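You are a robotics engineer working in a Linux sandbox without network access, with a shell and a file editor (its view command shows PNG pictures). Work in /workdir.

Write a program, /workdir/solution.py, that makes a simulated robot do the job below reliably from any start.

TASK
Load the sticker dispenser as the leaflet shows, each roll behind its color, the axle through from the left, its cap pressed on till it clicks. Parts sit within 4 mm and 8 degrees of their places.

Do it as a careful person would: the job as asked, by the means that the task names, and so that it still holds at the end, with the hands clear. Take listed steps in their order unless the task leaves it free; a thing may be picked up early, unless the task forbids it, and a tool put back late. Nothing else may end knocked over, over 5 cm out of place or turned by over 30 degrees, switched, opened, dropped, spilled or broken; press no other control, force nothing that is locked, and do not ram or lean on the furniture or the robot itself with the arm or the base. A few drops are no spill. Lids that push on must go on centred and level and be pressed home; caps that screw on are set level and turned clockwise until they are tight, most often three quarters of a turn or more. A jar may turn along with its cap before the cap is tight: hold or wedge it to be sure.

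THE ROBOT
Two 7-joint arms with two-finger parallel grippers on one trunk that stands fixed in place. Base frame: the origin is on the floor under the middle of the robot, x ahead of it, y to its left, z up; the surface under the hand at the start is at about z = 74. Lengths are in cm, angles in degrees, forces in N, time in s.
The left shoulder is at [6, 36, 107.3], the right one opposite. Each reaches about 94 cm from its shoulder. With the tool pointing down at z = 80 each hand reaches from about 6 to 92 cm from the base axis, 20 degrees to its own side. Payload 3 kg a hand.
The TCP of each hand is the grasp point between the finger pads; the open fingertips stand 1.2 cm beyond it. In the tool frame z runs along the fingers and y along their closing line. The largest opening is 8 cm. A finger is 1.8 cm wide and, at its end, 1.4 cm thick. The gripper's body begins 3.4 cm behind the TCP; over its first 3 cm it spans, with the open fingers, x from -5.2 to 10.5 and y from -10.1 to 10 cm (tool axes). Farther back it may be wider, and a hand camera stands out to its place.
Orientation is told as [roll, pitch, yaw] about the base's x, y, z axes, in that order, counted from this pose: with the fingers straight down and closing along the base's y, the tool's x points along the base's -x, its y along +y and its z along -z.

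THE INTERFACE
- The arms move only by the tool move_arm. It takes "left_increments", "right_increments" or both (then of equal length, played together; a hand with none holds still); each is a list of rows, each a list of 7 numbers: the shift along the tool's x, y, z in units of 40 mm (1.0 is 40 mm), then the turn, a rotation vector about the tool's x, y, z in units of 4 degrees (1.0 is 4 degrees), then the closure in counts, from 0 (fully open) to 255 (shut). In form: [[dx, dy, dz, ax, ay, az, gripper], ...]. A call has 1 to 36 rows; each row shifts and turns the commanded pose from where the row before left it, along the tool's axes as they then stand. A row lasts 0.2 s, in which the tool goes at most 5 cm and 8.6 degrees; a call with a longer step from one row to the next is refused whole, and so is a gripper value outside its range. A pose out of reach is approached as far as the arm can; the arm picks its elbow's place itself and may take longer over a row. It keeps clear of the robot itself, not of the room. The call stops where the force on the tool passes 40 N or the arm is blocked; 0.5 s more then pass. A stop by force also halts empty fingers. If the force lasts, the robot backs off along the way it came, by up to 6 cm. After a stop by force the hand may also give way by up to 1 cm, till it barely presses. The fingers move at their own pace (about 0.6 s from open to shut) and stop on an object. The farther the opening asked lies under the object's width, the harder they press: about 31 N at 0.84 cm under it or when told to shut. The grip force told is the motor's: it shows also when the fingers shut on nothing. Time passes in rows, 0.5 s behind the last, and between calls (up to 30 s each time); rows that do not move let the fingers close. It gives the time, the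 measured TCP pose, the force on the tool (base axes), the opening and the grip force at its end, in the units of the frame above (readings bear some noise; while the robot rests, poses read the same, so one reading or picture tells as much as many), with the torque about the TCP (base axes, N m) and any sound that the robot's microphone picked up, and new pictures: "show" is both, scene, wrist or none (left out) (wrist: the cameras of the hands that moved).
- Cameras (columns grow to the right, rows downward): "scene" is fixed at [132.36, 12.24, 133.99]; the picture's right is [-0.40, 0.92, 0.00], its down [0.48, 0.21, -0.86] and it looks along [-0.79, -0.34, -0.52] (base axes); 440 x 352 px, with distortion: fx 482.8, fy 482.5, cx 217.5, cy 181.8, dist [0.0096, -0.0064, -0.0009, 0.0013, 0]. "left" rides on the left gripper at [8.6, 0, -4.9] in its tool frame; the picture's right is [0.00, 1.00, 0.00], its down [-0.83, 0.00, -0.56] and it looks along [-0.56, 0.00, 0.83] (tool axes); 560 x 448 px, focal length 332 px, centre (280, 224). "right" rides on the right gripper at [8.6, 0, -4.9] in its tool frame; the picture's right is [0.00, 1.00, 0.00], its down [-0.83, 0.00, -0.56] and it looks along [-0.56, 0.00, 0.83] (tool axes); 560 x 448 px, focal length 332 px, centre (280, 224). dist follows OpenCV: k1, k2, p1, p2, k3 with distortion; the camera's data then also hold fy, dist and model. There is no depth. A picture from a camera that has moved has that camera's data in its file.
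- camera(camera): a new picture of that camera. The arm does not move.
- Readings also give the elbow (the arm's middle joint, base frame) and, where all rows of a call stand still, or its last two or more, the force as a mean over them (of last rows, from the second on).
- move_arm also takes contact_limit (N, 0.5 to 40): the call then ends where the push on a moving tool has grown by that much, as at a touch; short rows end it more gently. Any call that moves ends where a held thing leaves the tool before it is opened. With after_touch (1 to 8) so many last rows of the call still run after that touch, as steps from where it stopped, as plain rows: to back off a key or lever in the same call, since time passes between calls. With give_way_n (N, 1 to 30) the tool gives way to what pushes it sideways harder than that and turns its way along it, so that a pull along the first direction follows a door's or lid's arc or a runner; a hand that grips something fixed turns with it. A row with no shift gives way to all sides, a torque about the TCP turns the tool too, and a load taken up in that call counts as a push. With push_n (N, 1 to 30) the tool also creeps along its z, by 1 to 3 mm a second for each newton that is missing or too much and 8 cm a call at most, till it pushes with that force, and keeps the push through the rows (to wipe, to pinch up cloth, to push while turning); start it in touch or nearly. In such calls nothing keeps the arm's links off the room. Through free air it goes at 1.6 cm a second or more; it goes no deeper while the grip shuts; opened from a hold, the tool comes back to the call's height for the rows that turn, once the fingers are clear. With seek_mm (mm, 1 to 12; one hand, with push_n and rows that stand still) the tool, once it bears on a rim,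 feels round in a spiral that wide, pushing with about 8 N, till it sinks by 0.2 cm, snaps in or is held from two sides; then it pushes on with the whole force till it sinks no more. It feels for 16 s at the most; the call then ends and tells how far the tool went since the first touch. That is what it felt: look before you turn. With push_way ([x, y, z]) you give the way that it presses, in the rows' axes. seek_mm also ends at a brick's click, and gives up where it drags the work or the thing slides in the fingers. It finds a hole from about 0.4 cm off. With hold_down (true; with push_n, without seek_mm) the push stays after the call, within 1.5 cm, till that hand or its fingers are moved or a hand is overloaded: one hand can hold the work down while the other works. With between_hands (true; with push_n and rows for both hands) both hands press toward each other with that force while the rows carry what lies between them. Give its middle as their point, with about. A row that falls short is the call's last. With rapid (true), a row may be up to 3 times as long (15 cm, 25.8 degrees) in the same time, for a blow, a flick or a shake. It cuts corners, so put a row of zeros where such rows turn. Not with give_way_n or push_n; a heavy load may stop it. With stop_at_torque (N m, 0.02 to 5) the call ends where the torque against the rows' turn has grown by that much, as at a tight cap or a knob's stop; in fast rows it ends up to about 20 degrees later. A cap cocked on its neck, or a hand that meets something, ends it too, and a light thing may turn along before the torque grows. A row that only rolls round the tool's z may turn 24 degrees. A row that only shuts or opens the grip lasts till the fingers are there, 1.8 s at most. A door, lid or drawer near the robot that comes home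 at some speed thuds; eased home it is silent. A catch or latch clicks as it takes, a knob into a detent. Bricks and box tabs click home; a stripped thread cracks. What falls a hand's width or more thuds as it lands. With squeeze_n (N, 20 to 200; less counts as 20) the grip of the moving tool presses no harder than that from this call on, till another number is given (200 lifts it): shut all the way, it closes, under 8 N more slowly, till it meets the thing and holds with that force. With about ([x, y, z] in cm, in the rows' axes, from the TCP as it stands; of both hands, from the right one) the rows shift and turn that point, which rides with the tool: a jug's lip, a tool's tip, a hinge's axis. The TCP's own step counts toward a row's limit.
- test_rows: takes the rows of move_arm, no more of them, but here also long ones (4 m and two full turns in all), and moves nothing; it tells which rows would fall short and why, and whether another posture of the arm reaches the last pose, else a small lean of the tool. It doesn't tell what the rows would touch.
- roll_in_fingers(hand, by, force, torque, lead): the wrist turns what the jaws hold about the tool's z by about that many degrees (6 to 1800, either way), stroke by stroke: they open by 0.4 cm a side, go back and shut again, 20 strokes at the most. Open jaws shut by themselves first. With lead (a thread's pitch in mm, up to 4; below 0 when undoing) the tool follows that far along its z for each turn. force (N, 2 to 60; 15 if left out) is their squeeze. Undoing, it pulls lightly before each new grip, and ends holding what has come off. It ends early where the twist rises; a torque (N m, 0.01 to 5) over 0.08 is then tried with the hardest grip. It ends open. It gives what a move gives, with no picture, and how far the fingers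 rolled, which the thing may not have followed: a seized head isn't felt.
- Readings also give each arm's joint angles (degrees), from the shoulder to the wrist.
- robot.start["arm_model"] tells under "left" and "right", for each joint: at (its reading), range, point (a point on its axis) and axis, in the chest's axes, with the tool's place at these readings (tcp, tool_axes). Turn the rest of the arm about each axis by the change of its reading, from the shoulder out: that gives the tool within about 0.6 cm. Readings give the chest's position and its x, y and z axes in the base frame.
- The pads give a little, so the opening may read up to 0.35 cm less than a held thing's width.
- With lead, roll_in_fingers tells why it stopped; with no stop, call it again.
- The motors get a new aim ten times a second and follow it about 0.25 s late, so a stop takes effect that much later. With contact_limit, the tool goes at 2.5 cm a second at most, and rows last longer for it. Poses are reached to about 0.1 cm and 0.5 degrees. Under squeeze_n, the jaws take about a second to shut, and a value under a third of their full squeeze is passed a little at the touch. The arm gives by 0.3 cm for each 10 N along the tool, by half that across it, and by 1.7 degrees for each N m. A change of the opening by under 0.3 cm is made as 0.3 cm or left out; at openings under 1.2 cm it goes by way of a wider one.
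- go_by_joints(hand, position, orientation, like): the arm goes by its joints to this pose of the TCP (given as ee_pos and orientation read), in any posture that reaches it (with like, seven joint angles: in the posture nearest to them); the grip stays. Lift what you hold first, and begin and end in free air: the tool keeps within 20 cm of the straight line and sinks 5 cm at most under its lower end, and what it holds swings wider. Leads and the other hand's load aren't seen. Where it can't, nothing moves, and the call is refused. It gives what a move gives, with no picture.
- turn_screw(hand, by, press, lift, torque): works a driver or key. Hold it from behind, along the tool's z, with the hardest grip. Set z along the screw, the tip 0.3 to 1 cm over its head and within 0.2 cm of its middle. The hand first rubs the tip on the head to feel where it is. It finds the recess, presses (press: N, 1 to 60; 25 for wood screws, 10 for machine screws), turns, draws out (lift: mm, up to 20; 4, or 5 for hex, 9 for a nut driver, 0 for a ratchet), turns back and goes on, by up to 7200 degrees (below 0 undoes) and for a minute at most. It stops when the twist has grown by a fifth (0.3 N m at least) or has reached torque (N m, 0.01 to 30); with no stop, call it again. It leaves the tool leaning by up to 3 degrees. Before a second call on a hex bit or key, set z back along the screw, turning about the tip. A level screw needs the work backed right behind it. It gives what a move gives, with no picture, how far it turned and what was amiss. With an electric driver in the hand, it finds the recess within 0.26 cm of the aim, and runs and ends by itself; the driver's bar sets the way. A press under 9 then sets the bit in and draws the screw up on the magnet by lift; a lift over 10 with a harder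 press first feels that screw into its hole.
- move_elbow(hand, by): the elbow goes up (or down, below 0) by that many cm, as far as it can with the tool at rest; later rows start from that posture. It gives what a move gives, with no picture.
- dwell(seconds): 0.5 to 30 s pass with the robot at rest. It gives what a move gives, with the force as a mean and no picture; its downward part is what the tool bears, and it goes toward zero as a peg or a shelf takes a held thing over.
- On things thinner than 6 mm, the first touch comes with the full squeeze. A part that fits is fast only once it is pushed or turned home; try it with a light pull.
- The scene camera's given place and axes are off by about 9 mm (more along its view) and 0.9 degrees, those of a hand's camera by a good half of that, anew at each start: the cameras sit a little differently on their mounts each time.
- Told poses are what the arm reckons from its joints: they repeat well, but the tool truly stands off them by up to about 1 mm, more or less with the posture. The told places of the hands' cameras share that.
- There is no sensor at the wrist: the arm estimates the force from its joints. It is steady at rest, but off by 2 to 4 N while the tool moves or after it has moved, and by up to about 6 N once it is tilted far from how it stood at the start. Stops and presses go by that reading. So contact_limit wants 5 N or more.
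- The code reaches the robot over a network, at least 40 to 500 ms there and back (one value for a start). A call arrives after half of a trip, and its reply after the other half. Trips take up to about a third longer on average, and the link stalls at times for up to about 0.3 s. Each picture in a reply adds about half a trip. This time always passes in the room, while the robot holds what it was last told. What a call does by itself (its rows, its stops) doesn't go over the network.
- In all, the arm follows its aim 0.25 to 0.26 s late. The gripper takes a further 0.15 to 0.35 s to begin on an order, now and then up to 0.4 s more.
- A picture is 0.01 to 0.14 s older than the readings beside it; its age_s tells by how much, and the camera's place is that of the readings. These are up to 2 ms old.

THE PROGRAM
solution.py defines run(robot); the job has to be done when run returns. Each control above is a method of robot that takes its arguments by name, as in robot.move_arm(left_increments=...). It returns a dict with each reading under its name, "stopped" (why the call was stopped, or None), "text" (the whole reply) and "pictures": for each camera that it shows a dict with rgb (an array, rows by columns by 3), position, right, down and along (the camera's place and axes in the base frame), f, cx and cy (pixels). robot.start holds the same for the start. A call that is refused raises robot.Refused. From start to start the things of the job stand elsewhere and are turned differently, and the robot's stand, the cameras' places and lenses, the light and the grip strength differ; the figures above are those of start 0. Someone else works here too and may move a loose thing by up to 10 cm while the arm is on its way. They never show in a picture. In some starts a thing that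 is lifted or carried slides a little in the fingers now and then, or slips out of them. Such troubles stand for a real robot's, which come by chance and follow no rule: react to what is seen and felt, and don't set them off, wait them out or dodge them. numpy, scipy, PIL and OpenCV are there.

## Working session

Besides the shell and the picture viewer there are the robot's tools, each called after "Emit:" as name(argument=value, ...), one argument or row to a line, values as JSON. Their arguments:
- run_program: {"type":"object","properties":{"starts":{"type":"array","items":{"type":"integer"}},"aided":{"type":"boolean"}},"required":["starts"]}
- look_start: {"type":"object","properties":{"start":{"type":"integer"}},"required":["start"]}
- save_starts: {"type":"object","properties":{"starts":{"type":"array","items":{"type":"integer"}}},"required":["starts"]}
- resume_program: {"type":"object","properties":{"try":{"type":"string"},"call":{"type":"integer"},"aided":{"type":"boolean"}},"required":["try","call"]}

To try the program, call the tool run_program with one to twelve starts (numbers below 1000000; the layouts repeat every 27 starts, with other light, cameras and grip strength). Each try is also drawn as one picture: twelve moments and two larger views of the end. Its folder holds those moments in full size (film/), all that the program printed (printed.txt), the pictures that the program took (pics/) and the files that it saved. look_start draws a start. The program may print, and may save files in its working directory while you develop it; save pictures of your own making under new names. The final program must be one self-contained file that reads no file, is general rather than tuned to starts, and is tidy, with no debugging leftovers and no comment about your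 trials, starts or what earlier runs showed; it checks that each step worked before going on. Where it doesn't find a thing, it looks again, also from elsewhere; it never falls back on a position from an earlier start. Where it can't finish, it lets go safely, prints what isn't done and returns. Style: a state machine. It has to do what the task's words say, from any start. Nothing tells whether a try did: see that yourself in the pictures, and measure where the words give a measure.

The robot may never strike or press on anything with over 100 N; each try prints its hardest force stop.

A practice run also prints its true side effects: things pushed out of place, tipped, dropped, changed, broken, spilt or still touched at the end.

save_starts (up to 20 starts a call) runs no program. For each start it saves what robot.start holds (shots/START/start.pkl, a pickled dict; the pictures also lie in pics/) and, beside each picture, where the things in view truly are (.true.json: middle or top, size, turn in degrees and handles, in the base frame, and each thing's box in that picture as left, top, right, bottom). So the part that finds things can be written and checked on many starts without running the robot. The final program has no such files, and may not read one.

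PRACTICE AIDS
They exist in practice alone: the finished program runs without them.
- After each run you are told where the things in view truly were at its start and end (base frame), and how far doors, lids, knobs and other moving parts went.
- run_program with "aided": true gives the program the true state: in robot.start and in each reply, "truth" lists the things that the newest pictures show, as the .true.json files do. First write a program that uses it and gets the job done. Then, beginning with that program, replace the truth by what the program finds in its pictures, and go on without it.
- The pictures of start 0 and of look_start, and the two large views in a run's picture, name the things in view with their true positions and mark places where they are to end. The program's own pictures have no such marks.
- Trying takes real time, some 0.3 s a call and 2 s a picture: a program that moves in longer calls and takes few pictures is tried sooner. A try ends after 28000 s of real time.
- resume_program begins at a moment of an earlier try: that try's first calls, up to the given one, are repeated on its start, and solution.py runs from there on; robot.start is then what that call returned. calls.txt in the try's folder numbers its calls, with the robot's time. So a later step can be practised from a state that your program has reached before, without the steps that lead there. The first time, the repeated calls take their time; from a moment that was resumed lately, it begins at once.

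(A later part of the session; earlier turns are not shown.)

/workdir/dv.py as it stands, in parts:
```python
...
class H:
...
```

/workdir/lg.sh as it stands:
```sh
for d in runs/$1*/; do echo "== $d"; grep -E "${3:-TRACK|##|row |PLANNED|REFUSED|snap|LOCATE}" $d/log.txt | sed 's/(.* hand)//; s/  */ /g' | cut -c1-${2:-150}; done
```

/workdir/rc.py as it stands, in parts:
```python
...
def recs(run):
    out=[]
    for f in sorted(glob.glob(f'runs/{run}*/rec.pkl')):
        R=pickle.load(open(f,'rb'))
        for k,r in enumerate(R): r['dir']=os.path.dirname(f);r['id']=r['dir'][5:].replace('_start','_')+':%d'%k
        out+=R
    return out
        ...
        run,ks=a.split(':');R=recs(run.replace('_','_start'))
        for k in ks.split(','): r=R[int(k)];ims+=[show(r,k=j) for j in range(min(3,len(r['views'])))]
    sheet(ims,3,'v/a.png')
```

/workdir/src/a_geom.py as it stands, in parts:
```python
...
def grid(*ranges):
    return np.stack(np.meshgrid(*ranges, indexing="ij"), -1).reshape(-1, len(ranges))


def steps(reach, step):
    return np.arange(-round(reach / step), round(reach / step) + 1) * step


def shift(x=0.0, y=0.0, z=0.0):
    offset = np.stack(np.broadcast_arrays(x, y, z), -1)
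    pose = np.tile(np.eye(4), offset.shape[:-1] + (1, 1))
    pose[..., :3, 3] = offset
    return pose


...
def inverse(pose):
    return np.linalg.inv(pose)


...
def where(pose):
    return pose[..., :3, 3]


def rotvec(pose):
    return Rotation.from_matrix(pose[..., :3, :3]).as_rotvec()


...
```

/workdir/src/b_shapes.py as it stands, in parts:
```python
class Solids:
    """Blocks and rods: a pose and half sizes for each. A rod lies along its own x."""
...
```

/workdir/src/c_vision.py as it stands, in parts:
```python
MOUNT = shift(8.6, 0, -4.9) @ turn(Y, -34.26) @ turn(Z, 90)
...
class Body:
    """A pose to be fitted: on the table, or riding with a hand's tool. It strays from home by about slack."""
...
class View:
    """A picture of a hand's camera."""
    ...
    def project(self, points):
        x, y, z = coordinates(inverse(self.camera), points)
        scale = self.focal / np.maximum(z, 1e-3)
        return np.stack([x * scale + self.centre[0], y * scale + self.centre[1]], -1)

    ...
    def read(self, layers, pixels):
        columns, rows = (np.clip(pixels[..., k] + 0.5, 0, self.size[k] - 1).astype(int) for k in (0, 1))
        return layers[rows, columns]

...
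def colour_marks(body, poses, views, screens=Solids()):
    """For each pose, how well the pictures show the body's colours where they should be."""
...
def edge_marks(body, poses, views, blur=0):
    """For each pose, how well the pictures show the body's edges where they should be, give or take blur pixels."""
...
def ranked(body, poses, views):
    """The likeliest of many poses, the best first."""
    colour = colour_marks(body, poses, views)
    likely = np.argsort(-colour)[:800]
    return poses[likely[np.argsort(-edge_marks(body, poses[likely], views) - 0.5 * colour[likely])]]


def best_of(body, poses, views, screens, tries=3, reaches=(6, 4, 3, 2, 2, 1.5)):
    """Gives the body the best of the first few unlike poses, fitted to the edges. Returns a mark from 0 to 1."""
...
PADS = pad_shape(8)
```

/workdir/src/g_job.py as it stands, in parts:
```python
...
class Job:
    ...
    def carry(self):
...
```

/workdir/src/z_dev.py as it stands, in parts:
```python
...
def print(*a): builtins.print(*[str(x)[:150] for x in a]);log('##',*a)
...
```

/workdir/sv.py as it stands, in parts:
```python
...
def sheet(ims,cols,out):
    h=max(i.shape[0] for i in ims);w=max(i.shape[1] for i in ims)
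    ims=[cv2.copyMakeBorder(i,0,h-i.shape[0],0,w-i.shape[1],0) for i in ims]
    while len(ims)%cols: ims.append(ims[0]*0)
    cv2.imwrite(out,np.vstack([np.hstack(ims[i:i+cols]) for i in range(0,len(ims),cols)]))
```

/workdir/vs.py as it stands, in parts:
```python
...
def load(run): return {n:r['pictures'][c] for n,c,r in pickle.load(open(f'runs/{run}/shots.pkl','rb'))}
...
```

Emit:
run_program(
  starts=[140,141,142,145,146,147,148,149],
  aided=true,
)

```text
start 140: the program ran to its end; ended at 1305 s after 878 calls; force stops 0; side effects: none; picture: runs/023_start140/film.png
truly, at the start (base frame, cm): dispenser frame middle [62.1, -21.3, 77.0], turned -113.0 degrees; green sticker roll middle [38.9, -15.7, 77.7], turned -38.0 degrees; yellow sticker roll middle [50.9, -16.4, 77.7], turned -38.0 degrees; red sticker roll middle [44.9, -16.0, 77.7], turned -37.0 degrees; spacer plate middle [84.5, -10.4, 78.3], turned 177.0 degrees; spacer plate middle [80.1, -10.1, 78.3], turned 177.0 degrees; dispenser axle middle [67.3, -8.8, 76.3], turned -93.0 degrees; guide bar middle [60.3, 1.3, 74.7], turned -128.0 degrees; axle cap middle [53.2, -7.7, 75.0], turned 167.0 degrees; leaflet middle [68.5, -45.2, 87.3], turned 176.0 degrees
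truly, at the end (base frame, cm): dispenser frame middle [41.6, 2.9, 77.0], turned 163.0 degrees; green sticker roll middle [44.8, 0.5, 78.4], turned -107.0 degrees; yellow sticker roll middle [41.0, 1.7, 78.3], turned -107.0 degrees; red sticker roll middle [37.1, 2.8, 78.4], turned 73.0 degrees; spacer plate middle [39.3, 2.2, 78.9], turned -17.0 degrees; spacer plate middle [43.1, 1.0, 78.9], turned 163.0 degrees; dispenser axle middle [41.3, 1.5, 78.3], turned -107.0 degrees; guide bar middle [42.6, 6.2, 77.3], turned -17.0 degrees; axle cap middle [34.3, 3.7, 78.3], turned 73.0 degrees
Setback in CARRY: dropped
Setback in CARRY: dropped
Setback in INSERT: the axle does not go in
Setback in INSERT: the axle does not go in
Setback in INSERT: the axle does not go in
Setback in INSERT: the axle does not go in
Setback in VERIFY: the axle is not to be seen in its place
Setback in CARRY: dropped
The dispenser is loaded.

start 141: the program ran to its end; ended at 567 s after 335 calls; force stops 0; side effects: none; picture: runs/023_start141/film.png
truly, at the start (base frame, cm): dispenser frame middle [63.1, -24.6, 77.0], turned 26.0 degrees; green sticker roll middle [32.5, -22.4, 77.7], turned -29.0 degrees; yellow sticker roll middle [44.5, -21.3, 77.7], turned -30.0 degrees; red sticker roll middle [38.5, -21.8, 77.7], turned -28.0 degrees; spacer plate middle [76.8, -10.2, 78.3], turned -175.0 degrees; spacer plate middle [72.3, -10.6, 78.3], turned -175.0 degrees; dispenser axle middle [59.5, -11.2, 76.3], turned -85.0 degrees; guide bar middle [66.4, 1.5, 74.7], turned 6.0 degrees; axle cap middle [52.2, -0.7, 75.0], turned 92.0 degrees; leaflet middle [62.6, -45.9, 87.3], turned -177.0 degrees
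truly, at the end (base frame, cm): dispenser frame middle [44.0, -4.0, 77.0], turned 90.0 degrees; green sticker roll middle [42.6, -7.9, 78.3], turned 180.0 degrees; yellow sticker roll middle [42.6, -4.1, 78.4], turned 0.0 degrees; red sticker roll middle [43.2, -5.0, 83.4], turned 55.0 degrees; spacer plate middle [42.6, -1.8, 78.9], turned -90.0 degrees; spacer plate middle [42.6, -6.2, 78.9], turned -90.0 degrees; dispenser axle middle [59.5, -11.2, 76.3], turned -85.0 degrees; guide bar middle [66.4, 1.5, 74.7], turned 6.0 degrees; axle cap middle [52.2, -0.7, 75.0], turned 92.0 degrees
Setback in GRASP: stopped in row 6 (right hand): the held thing left the tool; the commanded pose is now the measured one
Setback in CARRY: dropped
Setback in APPROACH: no free way for the right arm
Setback in APPROACH: no free way for the right arm
Setback in APPROACH: no free way for the right arm
Setback in APPROACH: no free way for the right arm
Setback in APPROACH: no free way for the right arm
Setback in APPROACH: no free way for the right arm
Setback in APPROACH: no free way for the right arm
Setback in APPROACH: no free way for the right arm
Setback in APPROACH: no free way for the right arm
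Setback in APPROACH: no free way for the right arm
Setback in APPROACH: no free way for the right arm
Not in place: red roll, axle, cap, guide bar

start 142: the program ran to its end; ended at 509 s after 260 calls; force stops 0; side effects: none; picture: runs/023_start142/film.png
truly, at the start (base frame, cm): dispenser frame middle [55.1, -23.3, 77.0], turned 175.0 degrees; green sticker roll middle [29.9, -17.8, 77.7], turned -38.0 degrees; yellow sticker roll middle [41.9, -18.5, 77.7], turned -39.0 degrees; red sticker roll middle [35.9, -18.1, 77.7], turned -37.0 degrees; spacer plate middle [75.6, -12.6, 78.3], turned 176.0 degrees; spacer plate middle [71.1, -12.3, 78.3], turned 176.0 degrees; dispenser axle middle [58.4, -10.9, 76.3], turned -94.0 degrees; guide bar middle [49.1, -1.6, 74.7], turned -40.0 degrees; axle cap middle [46.7, -9.2, 75.0], turned 62.0 degrees; leaflet middle [46.8, -42.9, 87.3], turned 169.0 degrees
truly, at the end (base frame, cm): dispenser frame middle [54.4, -22.5, 77.0], turned 170.0 degrees; green sticker roll middle [29.9, -17.8, 77.7], turned -38.0 degrees; yellow sticker roll middle [41.9, -18.5, 77.7], turned -39.0 degrees; red sticker roll middle [35.9, -18.1, 77.7], turned -37.0 degrees; spacer plate middle [75.6, -12.6, 78.3], turned 176.0 degrees; spacer plate middle [54.1, -23.3, 77.0], turned 86.0 degrees; dispenser axle middle [58.4, -10.9, 76.3], turned -94.0 degrees; guide bar middle [49.1, -1.6, 74.7], turned -40.0 degrees; axle cap middle [46.7, -9.2, 75.0], turned 62.0 degrees
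Setback in GRASP: stopped in row 5 (left hand): the held thing left the tool; the commanded pose is now the measured one
Setback in CARRY: dropped
Setback in GRASP: stopped in row 6 (right hand): the held thing left the tool; the commanded pose is now the measured one
Setback in GRASP: the left plate is not in the fingers
Setback in CARRY: stopped (right hand): the held thing left the tool; the commanded pose is now the measured one
Setback in CARRY: stopped (right hand): the held thing left the tool; the commanded pose is now the measured one
Setback in GRASP: stopped in row 5 (right hand): the held thing left the tool; the commanded pose is now the measured one
Setback in CARRY: stopped (right hand): the held thing left the tool; the commanded pose is now the measured one
Not in place: left plate, right plate, green roll, yellow roll, red roll, axle, cap, guide bar

start 145: the program ran to its end; ended at 621 s after 372 calls; force stops 0; side effects: none; picture: runs/023_start145/film.png
truly, at the start (base frame, cm): dispenser frame middle [65.1, -11.0, 77.0], turned 101.0 degrees; green sticker roll middle [33.6, -11.2, 77.7], turned -30.0 degrees; yellow sticker roll middle [45.6, -10.2, 77.7], turned -30.0 degrees; red sticker roll middle [39.6, -10.7, 77.7], turned -29.0 degrees; spacer plate middle [78.0, 0.8, 78.3], turned -175.0 degrees; spacer plate middle [73.5, 0.4, 78.3], turned -175.0 degrees; dispenser axle middle [60.7, -0.2, 76.3], turned -85.0 degrees; guide bar middle [46.2, 9.4, 74.7], turned -40.0 degrees; axle cap middle [39.0, 1.3, 75.0], turned 88.0 degrees; leaflet middle [62.8, -33.1, 87.3], turned -173.0 degrees
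truly, at the end (base frame, cm): dispenser frame middle [60.2, -12.0, 77.0], turned -15.0 degrees; green sticker roll middle [56.9, -9.6, 78.3], turned -105.0 degrees; yellow sticker roll middle [60.5, -10.6, 78.4], turned -105.0 degrees; red sticker roll middle [64.4, -11.6, 78.4], turned -105.0 degrees; spacer plate middle [62.4, -11.1, 78.9], turned 165.0 degrees; spacer plate middle [58.8, -10.1, 78.9], turned 165.0 degrees; dispenser axle middle [50.2, -12.1, 74.8], turned -22.0 degrees; guide bar middle [46.2, 9.4, 74.7], turned -40.0 degrees; axle cap middle [39.0, 1.3, 75.0], turned 88.0 degrees
Setback in CARRY: dropped
Setback in VERIFY: no free way for the left arm
Setback in CARRY: dropped
Setback in PLAN: there is no way to take the axle
Setback in PLAN: there is no way to take the axle
Setback in PLAN: there is no way to take the axle
Setback in PLAN: there is no way to take the axle
Setback in PLAN: there is no way to take the axle
Not in place: axle, cap, guide bar

start 146: the program ran to its end; ended at 1111 s after 600 calls; force stops 0; side effects: sticker bar on the floor; picture: runs/023_start146/film.png
truly, at the start (base frame, cm): dispenser frame middle [70.8, -18.8, 77.0], turned 4.0 degrees; green sticker roll middle [41.7, -13.0, 77.7], turned -34.0 degrees; yellow sticker roll middle [53.7, -12.7, 77.7], turned -34.0 degrees; red sticker roll middle [47.7, -12.9, 77.7], turned -33.0 degrees; spacer plate middle [86.7, -4.0, 78.3], turned -179.0 degrees; spacer plate middle [82.2, -4.1, 78.3], turned -179.0 degrees; dispenser axle middle [69.4, -3.8, 76.3], turned -89.0 degrees; guide bar middle [43.6, -1.7, 74.7], turned -176.0 degrees; axle cap middle [63.9, 4.9, 75.0], turned 70.0 degrees; leaflet middle [65.5, -38.8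, 87.3], turned 179.0 degrees
truly, at the end (base frame, cm): dispenser frame middle [52.0, 6.0, 77.0], turned -180.0 degrees; green sticker roll middle [56.1, 4.6, 78.3], turned -90.0 degrees; yellow sticker roll middle [52.1, 4.6, 78.4], turned 90.0 degrees; red sticker roll middle [48.0, 4.6, 78.4], turned -90.0 degrees; spacer plate middle [50.1, 4.5, 78.9], turned -180.0 degrees; spacer plate middle [54.0, 4.6, 78.9], turned -180.0 degrees; dispenser axle middle [52.2, 4.6, 78.3], turned -90.0 degrees; axle cap middle [44.9, 4.6, 78.3], turned 90.0 degrees
Setback in CARRY: stopped (left hand): the held thing left the tool; the commanded pose is now the measured one
Setback in CARRY: dropped
Setback in CARRY: dropped
Setback in CARRY: dropped
Setback in PLAN: there is no way to take the guide bar
Not in place: guide bar

start 147: the program ran to its end; ended at 809 s after 481 calls; force stops 0; side effects: none; picture: runs/023_start147/film.png
truly, at the start (base frame, cm): dispenser frame middle [78.5, -20.3, 77.0], turned -13.0 degrees; green sticker roll middle [37.6, -16.7, 77.7], turned -32.0 degrees; yellow sticker roll middle [49.6, -16.1, 77.7], turned -32.0 degrees; red sticker roll middle [43.6, -16.4, 77.7], turned -31.0 degrees; spacer plate middle [82.3, -6.3, 78.3], turned -177.0 degrees; spacer plate middle [77.9, -6.6, 78.3], turned -177.0 degrees; dispenser axle middle [65.0, -6.7, 76.3], turned -87.0 degrees; guide bar middle [56.7, 3.2, 74.7], turned 72.0 degrees; axle cap middle [58.9, -17.5, 75.0], turned -151.0 degrees; leaflet middle [64.8, -41.0, 87.3], turned -176.0 degrees
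truly, at the end (base frame, cm): dispenser frame middle [42.0, 0.0, 77.0], turned 91.0 degrees; green sticker roll middle [40.7, -3.9, 78.3], turned 1.0 degrees; yellow sticker roll middle [40.6, 0.1, 78.4], turned -179.0 degrees; red sticker roll middle [40.6, 4.0, 78.4], turned 1.0 degrees; spacer plate middle [40.6, 2.0, 78.9], turned 91.0 degrees; spacer plate middle [40.7, -2.0, 78.9], turned 91.0 degrees; dispenser axle middle [40.6, -0.1, 78.3], turned 1.0 degrees; guide bar middle [45.5, 0.1, 77.3], turned 90.0 degrees; axle cap middle [40.6, 7.2, 78.3], turned 1.0 degrees
Setback in CARRY: dropped
Setback in CARRY: dropped
Setback in PLAN: there is no way to take the axle
Setback in CARRY: dropped
Setback in CARRY: stopped (right hand): the held thing left the tool; the commanded pose is now the measured one
The dispenser is loaded.

start 148: the program ran to its end; ended at 286 s after 148 calls; force stops 0; side effects: none; picture: runs/023_start148/film.png
truly, at the start (base frame, cm): dispenser frame middle [59.0, -15.1, 77.0], turned -2.0 degrees; green sticker roll middle [28.9, -13.5, 77.7], turned -33.0 degrees; yellow sticker roll middle [40.9, -13.1, 77.7], turned -33.0 degrees; red sticker roll middle [34.9, -13.3, 77.7], turned -32.0 degrees; spacer plate middle [73.8, -3.9, 78.3], turned -178.0 degrees; spacer plate middle [69.4, -4.0, 78.3], turned -178.0 degrees; dispenser axle middle [56.5, -3.9, 76.3], turned -88.0 degrees; guide bar middle [69.6, 6.2, 74.7], turned -160.0 degrees; axle cap middle [49.2, 6.2, 75.0], turned -59.0 degrees; leaflet middle [62.3, -38.5, 87.3], turned -178.0 degrees
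truly, at the end (base frame, cm): dispenser frame middle [54.0, -18.1, 77.0], turned -15.0 degrees; green sticker roll middle [28.9, -13.5, 77.7], turned -33.0 degrees; yellow sticker roll middle [40.9, -13.1, 77.7], turned -33.0 degrees; red sticker roll middle [34.9, -13.3, 77.7], turned -32.0 degrees; spacer plate middle [66.5, -10.9, 74.5], turned -140.0 degrees; spacer plate middle [69.6, -4.0, 78.3], turned -178.0 degrees; dispenser axle middle [56.5, -3.9, 76.3], turned -88.0 degrees; guide bar middle [69.6, 6.2, 74.7], turned -160.0 degrees; axle cap middle [49.2, 6.2, 75.0], turned -59.0 degrees
Setback in CARRY: dropped
Setback in PLAN: there is no way to take the left plate
Setback in PLAN: there is no way to take the left plate
Setback in PLAN: there is no way to take the left plate
Setback in PLAN: there is no way to take the left plate
Setback in PLAN: there is no way to take the left plate
Setback in PLAN: there is no way to take the left plate
Not in place: left plate, right plate, green roll, yellow roll, red roll, axle, cap, guide bar

start 149: the program ran to its end; ended at 892 s after 463 calls; force stops 0; side effects: none; picture: runs/023_start149/film.png
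truly, at the start (base frame, cm): dispenser frame middle [61.1, -22.1, 77.0], turned 15.0 degrees; green sticker roll middle [31.2, -15.6, 77.7], turned -36.0 degrees; yellow sticker roll middle [43.2, -15.9, 77.7], turned -36.0 degrees; red sticker roll middle [37.2, -15.8, 77.7], turned -35.0 degrees; spacer plate middle [76.6, -8.6, 78.3], turned 179.0 degrees; spacer plate middle [72.1, -8.5, 78.3], turned 179.0 degrees; dispenser axle middle [59.4, -7.6, 76.3], turned -91.0 degrees; guide bar middle [35.0, -6.1, 74.7], turned -32.0 degrees; axle cap middle [44.0, -2.4, 75.0], turned 106.0 degrees; leaflet middle [55.8, -41.7, 87.3], turned 177.0 degrees
truly, at the end (base frame, cm): dispenser frame middle [56.1, -18.1, 77.0], turned -15.0 degrees; green sticker roll middle [31.2, -15.6, 77.7], turned -36.0 degrees; yellow sticker roll middle [43.2, -15.9, 77.7], turned -36.0 degrees; red sticker roll middle [37.2, -15.8, 77.7], turned -35.0 degrees; spacer plate middle [76.6, -8.6, 78.3], turned 179.0 degrees; spacer plate middle [54.6, -16.1, 78.9], turned 165.0 degrees; dispenser axle middle [59.4, -7.6, 76.3], turned -91.0 degrees; guide bar middle [35.0, -6.1, 74.7], turned -32.0 degrees; axle cap middle [44.0, -2.4, 75.0], turned 106.0 degrees
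Setback in APPROACH: the right plate is not where it should be
Not in place: right plate, green roll, yellow roll, red roll, axle, cap, guide bar
```

```bash
cd /workdir; sed -i 's/; the commanded pose is now the measured one//' runs/023*/log.txt; for s in 142 149; do sh lg.sh 023_start$s 175 '##|LOCATE|PLANNED|TRACK.*(appr|held)' | grep -v dropped | head -$([ $s = 142 ] && echo 42 || echo 14); done
```

```text
== runs/023_start142/
PLANNED frame left 0 [ 54.91 -24.67 76.73] -> [ 54. -22. 74.13] 165 6s
TRACK 0 appr frame 0.29 moved [ 0.14 0.02 -0. ] [ 0. -0. -0.4] err [0.21 0. 0.13] yaw -0.1 tilt 0.0/0 
## Setback in GRASP: stopped in row 5 : the held thing left the tool
LOCATE 1 frame 4 0.63 [0.56, 0.07, 0.55, 0.63, [0.5]] err [ 0.03 -0.04 0.13] yaw 0.0 tilt -0.0/0 [ 55.18 -23.36 74.13]
PLANNED frame right 0 [ 55.05 -24.76 76.73] -> [ 54. -22. 74.13] 165 6s
TRACK 2 appr frame 0.43 moved [-0. 0.03 -0. ] [ 0. 0. -0.2] err [ 0.02 -0.01 0.12] yaw -0.2 tilt -0.0/0 
## DROP frame 0.6 [ 54.22 -23.94 88.11]
LOCATE 3 frame 4 0.62 [0.55, 0.05, 0.55, 0.62, [0.5]] err [-0.03 -0.04 0.13] yaw -0.4 tilt -0.0/0 [ 54.43 -22.47 74.13]
PLANNED left plate right 4 [ 71.07 -12.31 80.93] -> [ 54.43 -22.47 74.13] 170 0s
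TRACK 4 appr left plate 0.46 moved [-0.1 -0.02 -0. ] [ 0. -0. -0.1] err [-0.07 -0. 0.13] yaw 0.5 tilt 0.0/0 
## Setback in GRASP: stopped in row 6 : the held thing left the tool
LOCATE 5 left plate 4 0.39 [0.39, 0.03, 0.17, 0.11, 0.15, [0.39, 0.18, 0.39, 0.2]] err [ 0.06 -0. -0.09] yaw -0.5 tilt 79.2/79 [ 68.13 -12.58 77.17]
PLANNED left plate right turn[] 0 [ 67.95 -12.56 78.26] -> [ 75. -27. 74.13] 90 1s
TRACK 6 appr left plate 0.50 moved [0. 0.01 0.01] [ 0.1 -0. -0. ] err [ 0.06 0.01 -0.08] yaw -0.4 tilt 79.2/79 
PLANNED left plate right turn[] 0 [ 74.69 -27.83 76.11] -> [ 75. -27. 74.13] 0 1s
TRACK 8 appr left plate 0.21 moved [-0.03 0.29 -0.14] [ 4.5 -0. -0.9] err [ 0.65 0.09 -0.99] yaw 1.2 tilt 79.2/90 
## Setback in GRASP: the left plate is not in the fingers
LOCATE 9 left plate 4 0.46 [0.43, 0.43, 0.0, 0.46, 0.09, [0.42, 0.19, 0.35, 0.11]] err [ 0.13 -0.03 0.03] yaw 42.5 tilt 90.0/90 [ 74.98 -26.97 74.33]
PLANNED left plate right turn[] 0 [ 74.98 -26.97 75.33] -> [ 75. -27. 74.13] -120 1s
TRACK 10 appr left plate 0.42 moved [-0. 0.04 -0.05] [-0. 0. -0.] err [ 0.13 0.01 -0.02] yaw 38.1 tilt 90.0/90 
## Setback in CARRY: stopped : the held thing left the tool
LOCATE 11 left plate 4 0.44 [0.43, 0.03, 0.0, 0.44, 0.09, [0.4, 0.19, 0.34, 0.1]] err [ 0.13 -0.06 0.02] yaw 0.1 tilt 90.0/90 [ 74.94 -27.16 74.33]
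PLANNED left plate right turn[] 0 [ 74.94 -27.16 75.33] -> [ 75. -27. 74.13] -90 1s
TRACK 12 appr left plate 0.42 moved [-0. 0.03 -0.02] [ 0. -0. 0.] err [ 0.13 -0.03 0. ] yaw 4.9 tilt 90.0/90 
## Setback in CARRY: stopped : the held thing left the tool
LOCATE 13 left plate 4 0.40 [0.38, 0.03, 0.0, 0.4, 0.09, [0.36, 0.1, 0.32, 0.17]] err [ 0.13 0.04 -0.03] yaw 9.0 tilt 90.0/90 [ 75.06 -26.53 74.33]
PLANNED left plate right 9 [ 77.68 -27.21 75.57] -> [ 54.43 -22.47 74.13] 170 0s
TRACK 14 appr left plate 0.32 moved [-0. -0.04 0.11] [-0.1 0. 0. ] err [ 0.13 -0.01 0.08] yaw 33.7 tilt 90.0/90 
## Setback in GRASP: stopped in row 5 : the held thing left the tool
LOCATE 15 left plate 4 0.39 [0.38, 0.03, 0.0, 0.39, 0.09, [0.36, 0.11, 0.33, 0.2]] err [ 0.13 -0.03 0.01] yaw -32.5 tilt 90.0/90 [ 75.12 -26.48 74.33]
PLANNED left plate right 9 [ 77.74 -27.14 75.57] -> [ 54.43 -22.47 74.13] 170 0s
TRACK 16 appr left plate 0.32 moved [-0. 0.01 0.1 ] [-0. 0. 0.] err [ 0.13 -0.02 0.12] yaw 29.6 tilt 90.0/90 
TRACK 17 carr left plate held 0.38 moved [ 0.19 -0.01 -0.07] [ 0. -2.9 -0. ] err [-0.05 -0.02 0.06] yaw 0.3 tilt -67.0/113 PRIOR err [-0.25 -0.01 0.13] yaw 0.4 tilt -69.9/113
## Setback in CARRY: stopped : the held thing left the tool
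LOCATE 19 left plate 4 0.31 [0.31, 0.06, 0.0, 0.0, 0.1, [0.29, 0.25, 0.24, 0.18]] err [-8.83 -0.24 7.91] yaw 4.8 tilt -40.0/90 [ 58.83 -12.47 77.9 ]
## Not in place: left plate, right plate, green roll, yellow roll, red roll, axle, cap, guide bar
== runs/023_start149/
PLANNED frame left 3 [ 60.77 -20.95 76.58] -> [ 56. -18. 73.98] -15 6s
TRACK 0 appr frame 0.41 moved [-0.1 0.4 -0. ] [ 0. -0. 0.2] err [-0.12 0.19 -0.02] yaw 0.1 tilt 0.0/0 
PLANNED left plate left 4 [72.26 -8.62 80.78] -> [ 56.01 -17.88 73.98] -15 0s
TRACK 2 appr left plate 0.46 moved [ 0.21 -0.27 -0. ] [ 0. -0. 0.2] err [ 0.04 -0.15 -0.02] yaw -0.0 tilt 0.0/0 
TRACK 3 carr left plate held 0.39 moved [0.06 0.02 0.08] [ 0.2 -0.1 0.1] err [-0.12 0.15 -0.04] yaw 0.4 tilt 0.3/0 PRIOR err [-0.18 0.13 -0.12] yaw 0.3 tilt 0.2/0
PLANNED right plate right 0 [76.65 -8.62 80.78] -> [ 56.05 -17.87 73.98] -15 0s
TRACK 7 appr right plate 0.10 moved [0. 0. 0.] [ 0. 0. -0.] err [-0.05 0.02 -0.02] yaw 0.3 tilt 0.0/0 
## Setback in APPROACH: the right plate is not where it should be
LOCATE 8 right plate 4 0.26 [0.26, 0.08, 0.12, 0.05, 0.11, [0.26, 0.25, 0.25, 0.27]] err [ 3.49 -7.59 -5.09] yaw -40.0 tilt 26.7/0 [ 60.24 -22.02 84.26]
LOCATE 9 right plate 6 0.29 [0.29, 0.25, 0.26, 0.14, 0.12, [0.29, 0.28, 0.27, 0.29]] err [ 14.1 -13.11 -6.83] yaw 11.3 tilt 17.8/0 [ 67.39 -32.01 78.16]
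LOCATE 10 right plate 3 0.23 [0.18, 0.06, 0.23, 0.07, 0.18, [0.21, 0.13, 0.18, 0.12]] err [ 0.94 0.72 -0.62] yaw -0.3 tilt -0.0/0 [ 55.7 -15.65 78.28]
LOCATE 11 right plate 6 0.41 [0.25, 0.19, 0.41, 0.16, 0.11, [0.37, 0.15, 0.18, 0.15]] err [ 0. -0. -0.02] yaw 0.2 tilt 0.0/0 [76.6 -8.6 78.28]
LOCATE 12 right plate 4 0.27 [0.27, 0.08, 0.11, 0.03, 0.16, [0.27, 0.22, 0.22, 0.27]] err [ 1.22 -5.74 7.78] yaw -19.9 tilt 34.0/0 [ 59.86 -22.34 84.22]
```

```bash
cd /workdir && sed -i "s/    sheet(ims,3,'v\/a.png')/    sheet([cv2.resize(i,(420,336),interpolation=cv2.INTER_AREA) for i in ims],4,'v\/a.png')/; s/min(3,len(r\['views'\]))/min(int(os.environ.get('NV',1)),len(r['views']))/" rc.py; grep LOCATE runs/023_start14[158]/log.txt | cut -c1-170 | awk '{k=$1$3} c[k]++<2'; OMP_NUM_THREADS=1 python rc.py 023_149:7,8 023_142:5,9,19 023_148:3
```

```text
runs/023_start141/log.txt:LOCATE 1 frame 4 0.70 [0.09, 0.05, 0.62, 0.7, [0.56]] err [-0.05  0.    0.02] yaw -0.5 tilt -0.0/0 [ 62.85 -24.62  74.02]
runs/023_start141/log.txt:LOCATE 25 red roll 4 0.53 [0.53, 0.07, 0.17, 0.22, 0.09, 0.21, [0.53]] err [-0.01  0.04 -0.02] yaw 34.9 tilt -65.6/156 [43.15 -4.98 83.4 ]
runs/023_start141/log.txt:LOCATE 26 red roll 4 0.53 [0.53, 0.51, 0.17, 0.22, 0.1, 0.16, [0.53]] err [ 0.01  0.02 -0.05] yaw 34.8 tilt 65.6/156 [43.15 -4.99 83.41]
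runs/023_start145/log.txt:LOCATE 23 red roll 4 0.56 [0.56, 0.07, 0.18, 0.22, 0.23, 0.12, [0.56]] err [-0.1   0.04  0.01] yaw -18.6 tilt 67.1/158 [ 48.55 -15.07  76.11]
runs/023_start145/log.txt:LOCATE 25 red roll 4 0.55 [0.54, 0.53, 0.24, 0.55, 0.2, 0.15, [0.5]] err [-0.04 -0.02 -0.02] yaw -0.3 tilt -0.0/90 [63.08  9.14 76.78]
runs/023_start145/log.txt:LOCATE 32 axle 4 0.61 [0.55, 0.05, 0.27, 0.61, 0.16, [0.55]] err [-0.01 -0.09 -0.02] yaw 36.3 tilt -2.7/93 [ 50.11 -12.11  74.78]
runs/023_start145/log.txt:LOCATE 33 axle 4 0.58 [0.58, 0.58, 0.23, 0.54, 0.15, [0.58]] err [-0.   -0.03 -0.11] yaw 36.3 tilt -2.7/93 [ 50.14 -12.11  74.71]
runs/023_start148/log.txt:LOCATE 3 left plate 4 0.34 [0.34, 0.04, 0.13, 0.29, 0.09, [0.34, 0.18, 0.34, 0.19]] err [-0.02 -0.1  -0.01] yaw 7.4 tilt -84.6/85 [ 66.55 -10.99
runs/023_start148/log.txt:LOCATE 4 left plate 4 0.39 [0.39, 0.36, 0.13, 0.25, 0.11, [0.39, 0.2, 0.36, 0.17]] err [-0.04  0.09 -0.  ] yaw 3.8 tilt -84.7/85 [ 66.56 -10.97 
```

View /workdir/v/a.png

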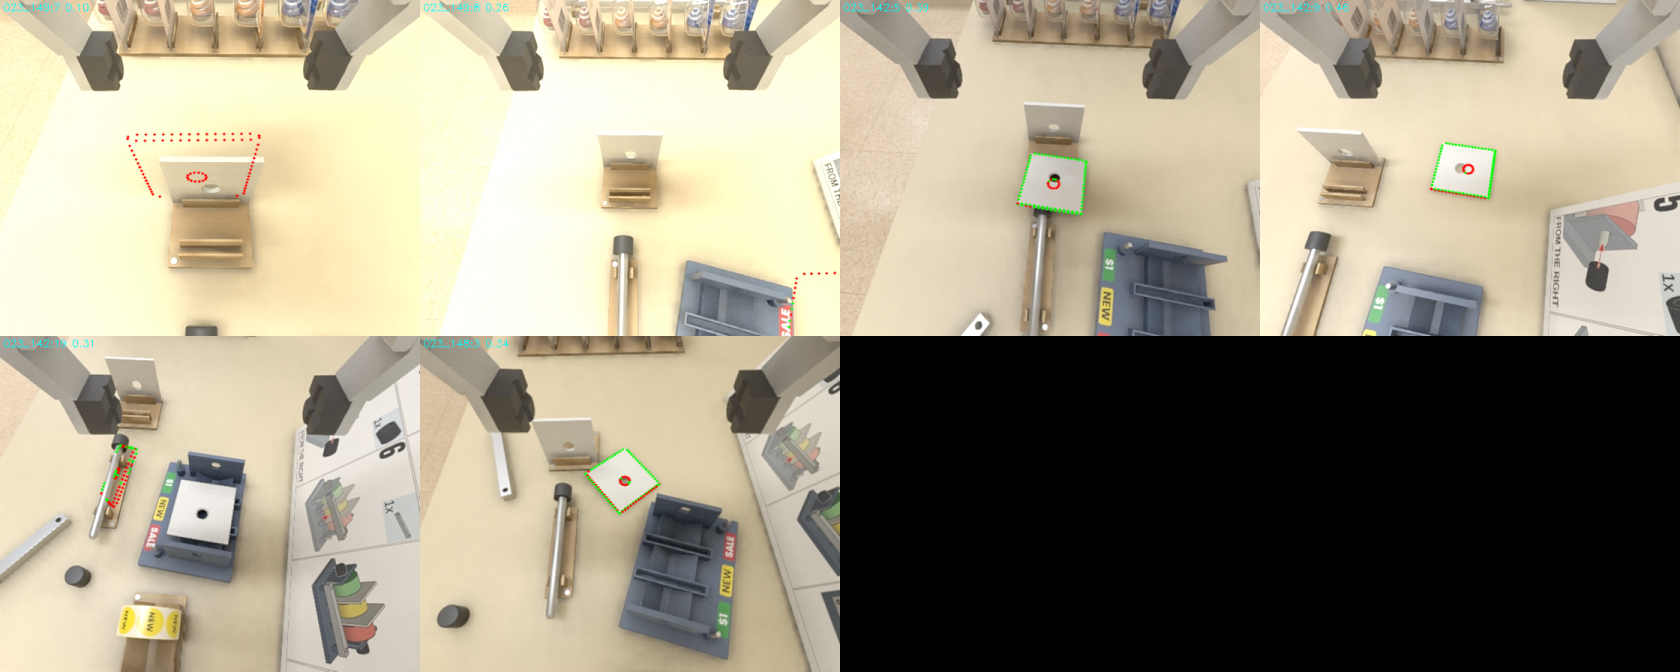

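```bash
cd /workdir && grep -B8 -A8 "TRACK 7 " runs/023_start149/log.txt | cut -c1-170; python - <<'E'
from rc import *
R=recs('023_start149')
for k in (2,7,8): print([(v['n'],v['side'],{a:np.round(b,2) for a,b in v['pic'].items() if a in('position','f','age_s')}) for v in R[k]['views'][:1]])
print([ (t['name'],t['centre']) for t in R[7]['views'][0]['truth']])
E
```

```text
  71 mo l 129.2 [54.45, -16.02, 90.32] F [0.1, 0.7, -0.7] g 7.9   
TRACK 5 veri frame  0.47 moved [-0.01  0.03 -0.  ] [ 0. -0. -0.] err [-0.11  0.21 -0.02] yaw -0.1 tilt 0.0/0 
TRACK 6 veri left plate  0.45 moved [0.02 0.05 0.06] [-0.2  0.5 -0. ] err [-0.14  0.09  0.04] yaw -0.1 tilt -0.5/0 
PLAN
PLANNED right plate right  0 [76.65 -8.62 80.78] -> [ 56.05 -17.87  73.98] -15 0s
APPROACH
  73 go l 135.0 [41.99, 29.91, 129.98] F [0.3, 0.8, -0.1] g 7.9 [8, -32, 1, 116, 1, 96, 9]  
  75 go r 139.9 [76.66, -8.57, 89.78] F [0.3, 0.8, -0.1] g 8.01 [20, 53, 1, 61, 1, 70, 21]  
TRACK 7 appr right plate  0.10 moved [0. 0. 0.] [ 0.  0. -0.] err [-0.05  0.02 -0.02] yaw 0.3 tilt 0.0/0 
## Setback in APPROACH: the right plate is not where it should be
RECOVER
  78 mo r 143.0 [76.65, -8.59, 89.78] F [0.5, 0.9, -0.1] g 8.01   
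SEARCH
  79 go r 144.8 [69.63, -8.63, 97.15] F [-0.6, 0.6, -0.7] g 8.01 [21, 35, 2, 82, 2, 69, 22]  
  82 go r 149.4 [73.13, -14.77, 97.1] F [0.5, 1.3, -1.8] g 8.01 [18, 36, 1, 80, -5, 69, -39]  
  85 go r 153.9 [80.19, -14.68, 97.07] F [-0.4, -0.3, -1.9] g 8.01 [17, 48, 1, 62, -8, 70, -100]  
  88 go r 161.3 [73.12, -2.49, 97.07] F [-1.1, 0.8, -0.1] g 8.01 [26, 43, -1, 69, 8, 68, 82]  
[(49, 'left', {'position': array([80.27, -8.74, 95.26]), 'f': np.float64(332.4), 'age_s': np.float64(0.1)})]
[(77, 'right', {'position': array([68.42, -8.49, 95.33]), 'f': np.float64(332.4), 'age_s': np.float64(0.1)})]
[(81, 'right', {'position': array([ 61.58,  -8.58, 102.95]), 'f': np.float64(332.4), 'age_s': np.float64(0.11)})]
[('dispenser frame', [56.1, -18.1, 77.0]), ('green sticker roll', [31.2, -15.6, 77.7]), ('yellow sticker roll', [43.2, -15.9, 77.7]), ('red sticker roll', [37.2, -15.8, 77.7]), ('spacer plate', [76.6, -8.6, 78.3]), ('spacer plate', [54.6, -16.1, 78.9]), ('dispenser axle', [59.4, -7.6, 76.3]), ('guide bar', [35.0, -6.1, 74.7]), ('axle cap', [44.0, -2.4, 75.0]), ('apricot lip balm', [102.4, -7.3, 80.6]), ('apricot lip balm', [102.3, -13.3, 80.6]), ('cherry lip balm', [102.5, -1.4, 80.6]), ('blueberry lip balm', [102.2, -19.3, 80.6]), ('cherry lip balm', [102.7, 4.6, 80.6]), ('blueberry lip balm', [102.1, -25.3, 80.6]), ('leaflet', [55.8, -41.7, 87.3])]
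```

```bash
cd /workdir && python - <<'E'
from rc import *
for f in sorted(glob.glob('runs/02[023]*/rec.pkl')):
    r=pickle.load(open(f,'rb'))[0]
    print(f[5:17],'%.2f'%r['level'],*[(s[0],where(inverse(MOUNT)@m),np.degrees(rotvec(inverse(MOUNT)@m)).round(1),c) for s,(m,c) in r['hands'].items()])
E
cat t8.py; ls runs/023_start149/p*.png | sort -V | head -6; python - <<'E'
import cv2,glob,sv,re
F=sorted(glob.glob('/workdir/runs/023_start149/p*.png'),key=lambda f:int(re.findall(r'p(\d+).png',f)[0]))[:6]
sv.sheet([cv2.resize(cv2.imread(f)[::-1,::-1],(420,336),interpolation=cv2.INTER_AREA) for f in F[:4]],4,'/workdir/v/a.png')
E
```

```text
020_start104 73.94 ('r', array([ 0.43, -0.38,  0.54]), array([ 0.5, -0.2, -0.5]), array([ 0.12, -0.2 , -0.53], dtype=float32)) ('l', array([0.15, 0.58, 0.45]), array([-0.1,  0.6, -0.3]), array([ 0.13, -0.22, -0.39], dtype=float32))
020_start107 73.96 ('r', array([-0.29,  0.05,  0.44]), array([ 0.2, -0.4, -0.1]), array([ 0.07, -0.21, -0.53], dtype=float32)) ('l', array([-0.37,  0.  ,  0.43]), array([-0.1,  0.1, -0.8]), array([ 0.09, -0.24, -0.67], dtype=float32))
020_start113 73.99 ('r', array([ 0.16, -0.3 , -0.91]), array([-0.4, -0.4, -0.2]), array([ 0.2 , -0.25, -0.6 ], dtype=float32)) ('l', array([-0.58, -0.24, -0.9 ]), array([ 0.3, -0.3,  0. ]), array([ 0.07, -0.24, -0.45], dtype=float32))
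020_start125 74.00 ('r', array([-0.44, -0.32,  1.59]), array([-0.1,  0.1,  0.3]), array([ 0.09, -0.22, -0.45], dtype=float32)) ('l', array([-0.8 , -0.39,  0.44]), array([ 1.1,  0.4, -0.4]), array([ 0.12, -0.25, -0.41], dtype=float32))
020_start130 74.11 ('r', array([-0.37, -0.21, -0.4 ]), array([-0.1, -0.4,  0. ]), array([ 0.11, -0.25, -0.24], dtype=float32)) ('l', array([ 0.3 , -0.19,  0.31]), array([0.2, 0.2, 0. ]), array([ 0.1 , -0.24, -0.37], dtype=float32))
020_start131 73.97 ('r', array([-0.64,  0.31, -0.95]), array([-0.3, -0.3,  0. ]), array([ 0.09, -0.22, -0.37], dtype=float32)) ('l', array([ 0.02,  0.44, -0.1 ]), array([-0.1,  0.5,  0.1]), array([ 0.08, -0.24, -0.57], dtype=float32))
020_start132 73.97 ('r', array([ 0.13, -0.58,  0.13]), array([ 0.2, -0. ,  0.3]), array([ 0.09, -0.22, -0.56], dtype=float32)) ('l', array([-0.31,  0.54, -0.5 ]), array([ 0.6,  0.3, -0.4]), array([ 0.12, -0.26, -0.4 ], dtype=float32))
020_start133 74.02 ('r', array([ 0.13,  0.01, -0.17]), array([0.2, 0.3, 0.4]), array([ 0.12, -0.22, -0.46], dtype=float32)) ('l', array([ 0.19, -0.16, -0.55]), array([-0. ,  0.1,  0.2]), array([ 0.11, -0.24, -0.38], dtype=float32))
022_start140 74.07 ('r', array([-0.75,  0.18, -0.05]), array([ 0.5, -0.8,  0. ]), array([ 0.13, -0.26, -0.38], dtype=float32)) ('l', array([ 0.02,  0.17, -0.49]), array([ 0.4, -0.3, -0. ]), array([ 0.11, -0.25, -0.25], dtype=float32))
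022_start141 74.04 ('r', array([-0.09, -0.03, -0.28]), array([ 0.1,  0.1, -0.4]), array([ 0.11, -0.22, -0.63], dtype=float32)) ('l', array([ 0.32,  0.13, -0.28]), array([ 0.5, -0.1, -0.2]), array([ 0.09, -0.21, -0.34], dtype=float32))
022_start142 74.06 ('r', array([ 0.1 ,  0.41, -0.9 ]), array([-0. , -0.1, -0.2]), array([ 0.09, -0.2 , -0.34], dtype=float32)) ('l', array([0.28, 0.62, 1.04]), array([ 0.3, -0.2, -0.4]), array([ 0.14, -0.21, -0.43], dtype=float32))
022_start143 74.05 ('r', array([0.23, 0.32, 0.71]), array([ 0.2, -0.5, -0.2]), array([ 0.14, -0.21, -0.35], dtype=float32)) ('l', array([ 0.08, -0.09,  0.11]), array([0.1, 0.1, 0.6]), array([ 0.09, -0.2 , -0.46], dtype=float32))
022_start144 73.91 ('r', array([ 0.26,  0.21, -0.49]), array([-0.2,  0.7,  0.1]), array([ 0.07, -0.2 , -0.3 ], dtype=float32)) ('l', array([ 0.17,  0.71, -0.2 ]), array([-0.6,  0.5, -0.2]), array([ 0.07, -0.19, -0.43], dtype=float32))
022_start145 74.01 ('r', array([ 0.44,  0.55, -0.57]), array([0.2, 0.3, 0. ]), array([ 0.12, -0.23, -0.44], dtype=float32)) ('l', array([-0.83, -0.13,  0.22]), array([ 0.3, -0. , -0.4]), array([ 0.11, -0.25, -0.46], dtype=float32))
023_start140 74.05 ('r', array([-0.75,  0.18, -0.05]), array([ 0.5, -0.8,  0.1]), array([ 0.13, -0.26, -0.38], dtype=float32)) ('l', array([ 0.03,  0.17, -0.49]), array([ 0.3, -0.3,  0. ]), array([ 0.11, -0.25, -0.31], dtype=float32))
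023_start141 74.02 ('r', array([-0.09, -0.03, -0.28]), array([ 0.1,  0.1, -0.4]), array([ 0.11, -0.22, -0.63], dtype=float32)) ('l', array([ 0.33,  0.13, -0.28]), array([ 0.5, -0.1, -0.2]), array([ 0.09, -0.21, -0.34], dtype=float32))
023_start142 74.13 ('r', array([ 0.1 ,  0.4 , -0.89]), array([-0.1, -0.1, -0.2]), array([ 0.09, -0.2 , -0.34], dtype=float32)) ('l', array([0.3 , 0.62, 1.04]), array([ 0.2, -0.2, -0.3]), array([ 0.14, -0.21, -0.44], dtype=float32))
023_start145 73.98 ('r', array([ 0.44,  0.55, -0.57]), array([0.2, 0.3, 0. ]), array([ 0.12, -0.23, -0.44], dtype=float32)) ('l', array([-0.82, -0.13,  0.22]), array([ 0.3, -0. , -0.4]), array([ 0.11, -0.25, -0.46], dtype=float32))
023_start146 74.07 ('r', array([ 0.15,  0.01, -0.13]), array([-0.2, -0.4,  0.6]), array([ 0.08, -0.2 , -0.3 ], dtype=float32)) ('l', array([ 0.03,  0.28, -1.32]), array([-0.2,  0.3, -0.2]), array([ 0.12, -0.24, -0.47], dtype=float32))
023_start147 73.91 ('r', array([-0.18, -0.26, -0.03]), array([ 0.6,  0.7, -0.2]), array([ 0.1 , -0.23, -0.12], dtype=float32)) ('l', array([-0.07,  0.28, -0.02]), array([-0.2,  0.6, -0.4]), array([ 0.11, -0.22, -0.27], dtype=float32))
023_start148 73.92 ('r', array([ 0.  ,  0.48, -0.3 ]), array([-0.2,  0. , -0.2]), array([ 0.1 , -0.24, -0.45], dtype=float32)) ('l', array([ 0.22, -0.16,  0.18]), array([ 0.1,  0.2, -0.1]), array([ 0.1 , -0.26, -0.34], dtype=float32))
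023_start149 73.98 ('r', array([-0.73, -1.15,  2.38]), array([-0.3, -0.7,  0.9]), array([ 0.05, -0.28, -0.03], dtype=float32)) ('l', array([ 0.22, -0.07, -0.22]), array([-0. ,  0.6, -0.2]), array([ 0.08, -0.28, -0.5 ], dtype=float32))
from dv import *
import sys
KEY=['frame','leaflet','green','yellow','red','plate0','plate1','axle','cap','bar']
for i in map(int,sys.argv[1:]):
    t0=time.time();hs,V=load(i);T=tposes(i);B=Bench()
    mk=[calibrate_on_fingers(h,[v for v in V if v.hand is h]) for h in hs.values()]
    for t in B.things:
        if t is B.frame: t.slack[2]=.5
        if t is B.axle: B.lay_out(V)
        if t is B.cap: B.add_cradle()
        mk.append(B.search(t,V,t.rests[:1]))
        if t is B.frame: calibrate(B,V,(10,8,6,4,3,2,2))
    calibrate(B,V,(3,2,2,1.5))
    P={k:t.pose if t.pose is not None else shift() for k,t in zip(KEY,B.things)}
    if np.linalg.norm(where(P['plate0'])-where(T['plate0']))>3: T['plate0'],T['plate1']=T['plate1'],T['plate0']
    err=[np.linalg.norm((where(P[n])-where(T[n]))[:2]) for n in P]
    fk=[]
    if len(sys.argv)>5:
      for t in B.things[:1]+B.things[2:6]+B.things[7:]:
        keep=t.pose,B.holders;B.holders=B.holders+t.shape.solids.at(t.pose);fk.append(B.search(t,V,t.rests[:1]));t.pose,B.holders=keep
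    print(i,'fk',(100*np.array(fk)).astype(int),'mk',(100*np.array(mk)).astype(int),'err',(10*np.array(err)).round().astype(int),'lvl %.2f'%(B.level-T['frame'][2,3]),'edge %.1f'%(where(inverse(B.row)@B.drops.poses[0])[1]+45),'%.0f'%(time.time()-t0),flush=True)
    pickle.dump(({h:hs[h].mount.pose for h in hs},P,{h:hs[h].table_colour for h in hs},(B.level,B.holders,B.bounds,B.drops,B.row) if 0 else (B.level,*[vars(s) for s in (B.holders,B.bounds,B.drops)],B.row)),open(f'v/cal_{i}.pkl','wb'))
runs/023_start149/p7.png
runs/023_start149/p10.png
runs/023_start149/p13.png
runs/023_start149/p18.png
runs/023_start149/p21.png
runs/023_start149/p24.png
```

View /workdir/v/a.png

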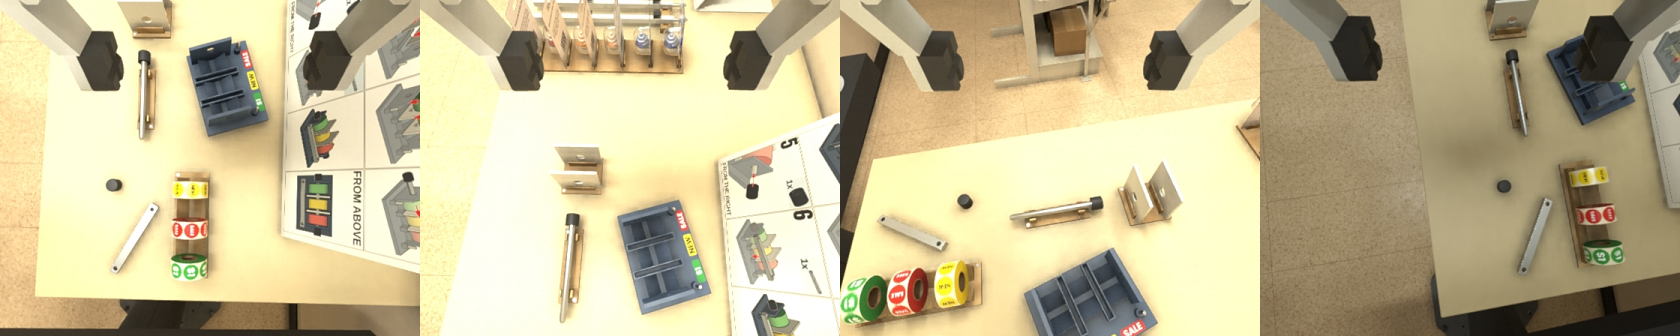

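```bash
cd /workdir && cat > t23.py <<'E'
from rc import *
import re
def pic(rgb): 
    m=MOUNT;return dict(rgb=rgb,position=where(m),right=m[:3,0],down=m[:3,1],along=m[:3,2],f=332.4,cx=280,cy=224)
F=sorted(glob.glob('/workdir/runs/023_start149/p*.png'),key=lambda f:int(re.findall(r'p(\d+).png',f)[0]))[:3]
h=H();V=[View(h,pic(cv2.imread(f)[...,::-1]),8) for f in F]
h.table_colour = np.median([view.colours[::4, ::4] for view in V], axis=(0, 1, 2));print(h.table_colour)
pads = Body(PADS, shift(), (0.5, 0.5, 0.5, 0.01, 0.01, 0.01), h)
offsets = grid(steps(1.5, 0.08), steps(1.5, 0.08), steps(2.7, 0.15));P=shift(*(offsets @ MOUNT[:3, :3].T).T)
c=colour_marks(pads,P,V);k=np.argsort(-c)[:8000];e=edge_marks(pads,P[k],V)
for j in np.argsort(-e)[:4]: print('edge',offsets[k[j]],j,c[k[j]],e[j])
for j in np.argsort(-e[:800]-.5*c[k[:800]])[:3]: print('rank',offsets[k[j]],j,c[k[j]],e[j])
print(best_of(pads,P[k[np.argsort(-e)]],V,Solids(),1),best_of(pads,ranked(pads,P,V),V,Solids(),1))
p=P[k[e.argmax()]]
for _,s in PADS.patches: print(V[0].read(V[0].colours,V[0].project(carry(p,s)))-h.table_colour)
E
OMP_NUM_THREADS=1 python t23.py; ls shots/0 shots/0/pics
```

```text
[ 0.02 -0.23 -0.06]
edge [-0.16  0.    1.05] 1757 0.16117615039092167 0.6587435753085167
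edge [-0.16 -0.08  1.05] 2975 0.13306409664313149 0.6009865999795199
edge [-0.16 -0.08  0.9 ] 1608 0.17568510303134266 0.5689634733213834
edge [-0.08  0.    1.05] 1892 0.15556249140619352 0.5169429659786104
rank [ 1.2   0.88 -2.7 ] 355 0.3333333383003871 0.16533759332472278
rank [ 0.32  1.12 -2.7 ] 600 0.3333333383003871 0.162715266521712
rank [ 0.32  1.2  -2.55] 569 0.3333333383003871 0.1620000944400491
0.3431822604060564 0.131932823548983
[[ 0.04  0.08 -1.14]
 [ 0.07  0.04 -1.19]
 [ 0.03  0.09 -1.15]
 [ 0.06  0.04 -1.23]
 [ 0.05  0.06 -1.16]
 [ 0.06  0.05 -1.16]
 [ 0.02  0.07 -1.21]
 [ 0.06  0.06 -1.15]]
[[ 0.07  0.   -1.32]
 [ 0.07  0.02 -1.28]
 [ 0.06  0.03 -1.38]
 [ 0.06  0.03 -1.3 ]
 [ 0.08  0.01 -1.3 ]
 [ 0.09 -0.   -1.33]
 [ 0.05  0.06 -1.33]
 [ 0.09 -0.02 -1.32]]
shots/0:
pics
start.pkl

shots/0/pics:
000_left.json
000_left.png
000_left.true.json
000_right.json
000_right.png
000_right.true.json
000_scene.json
000_scene.png
000_scene.true.json
```

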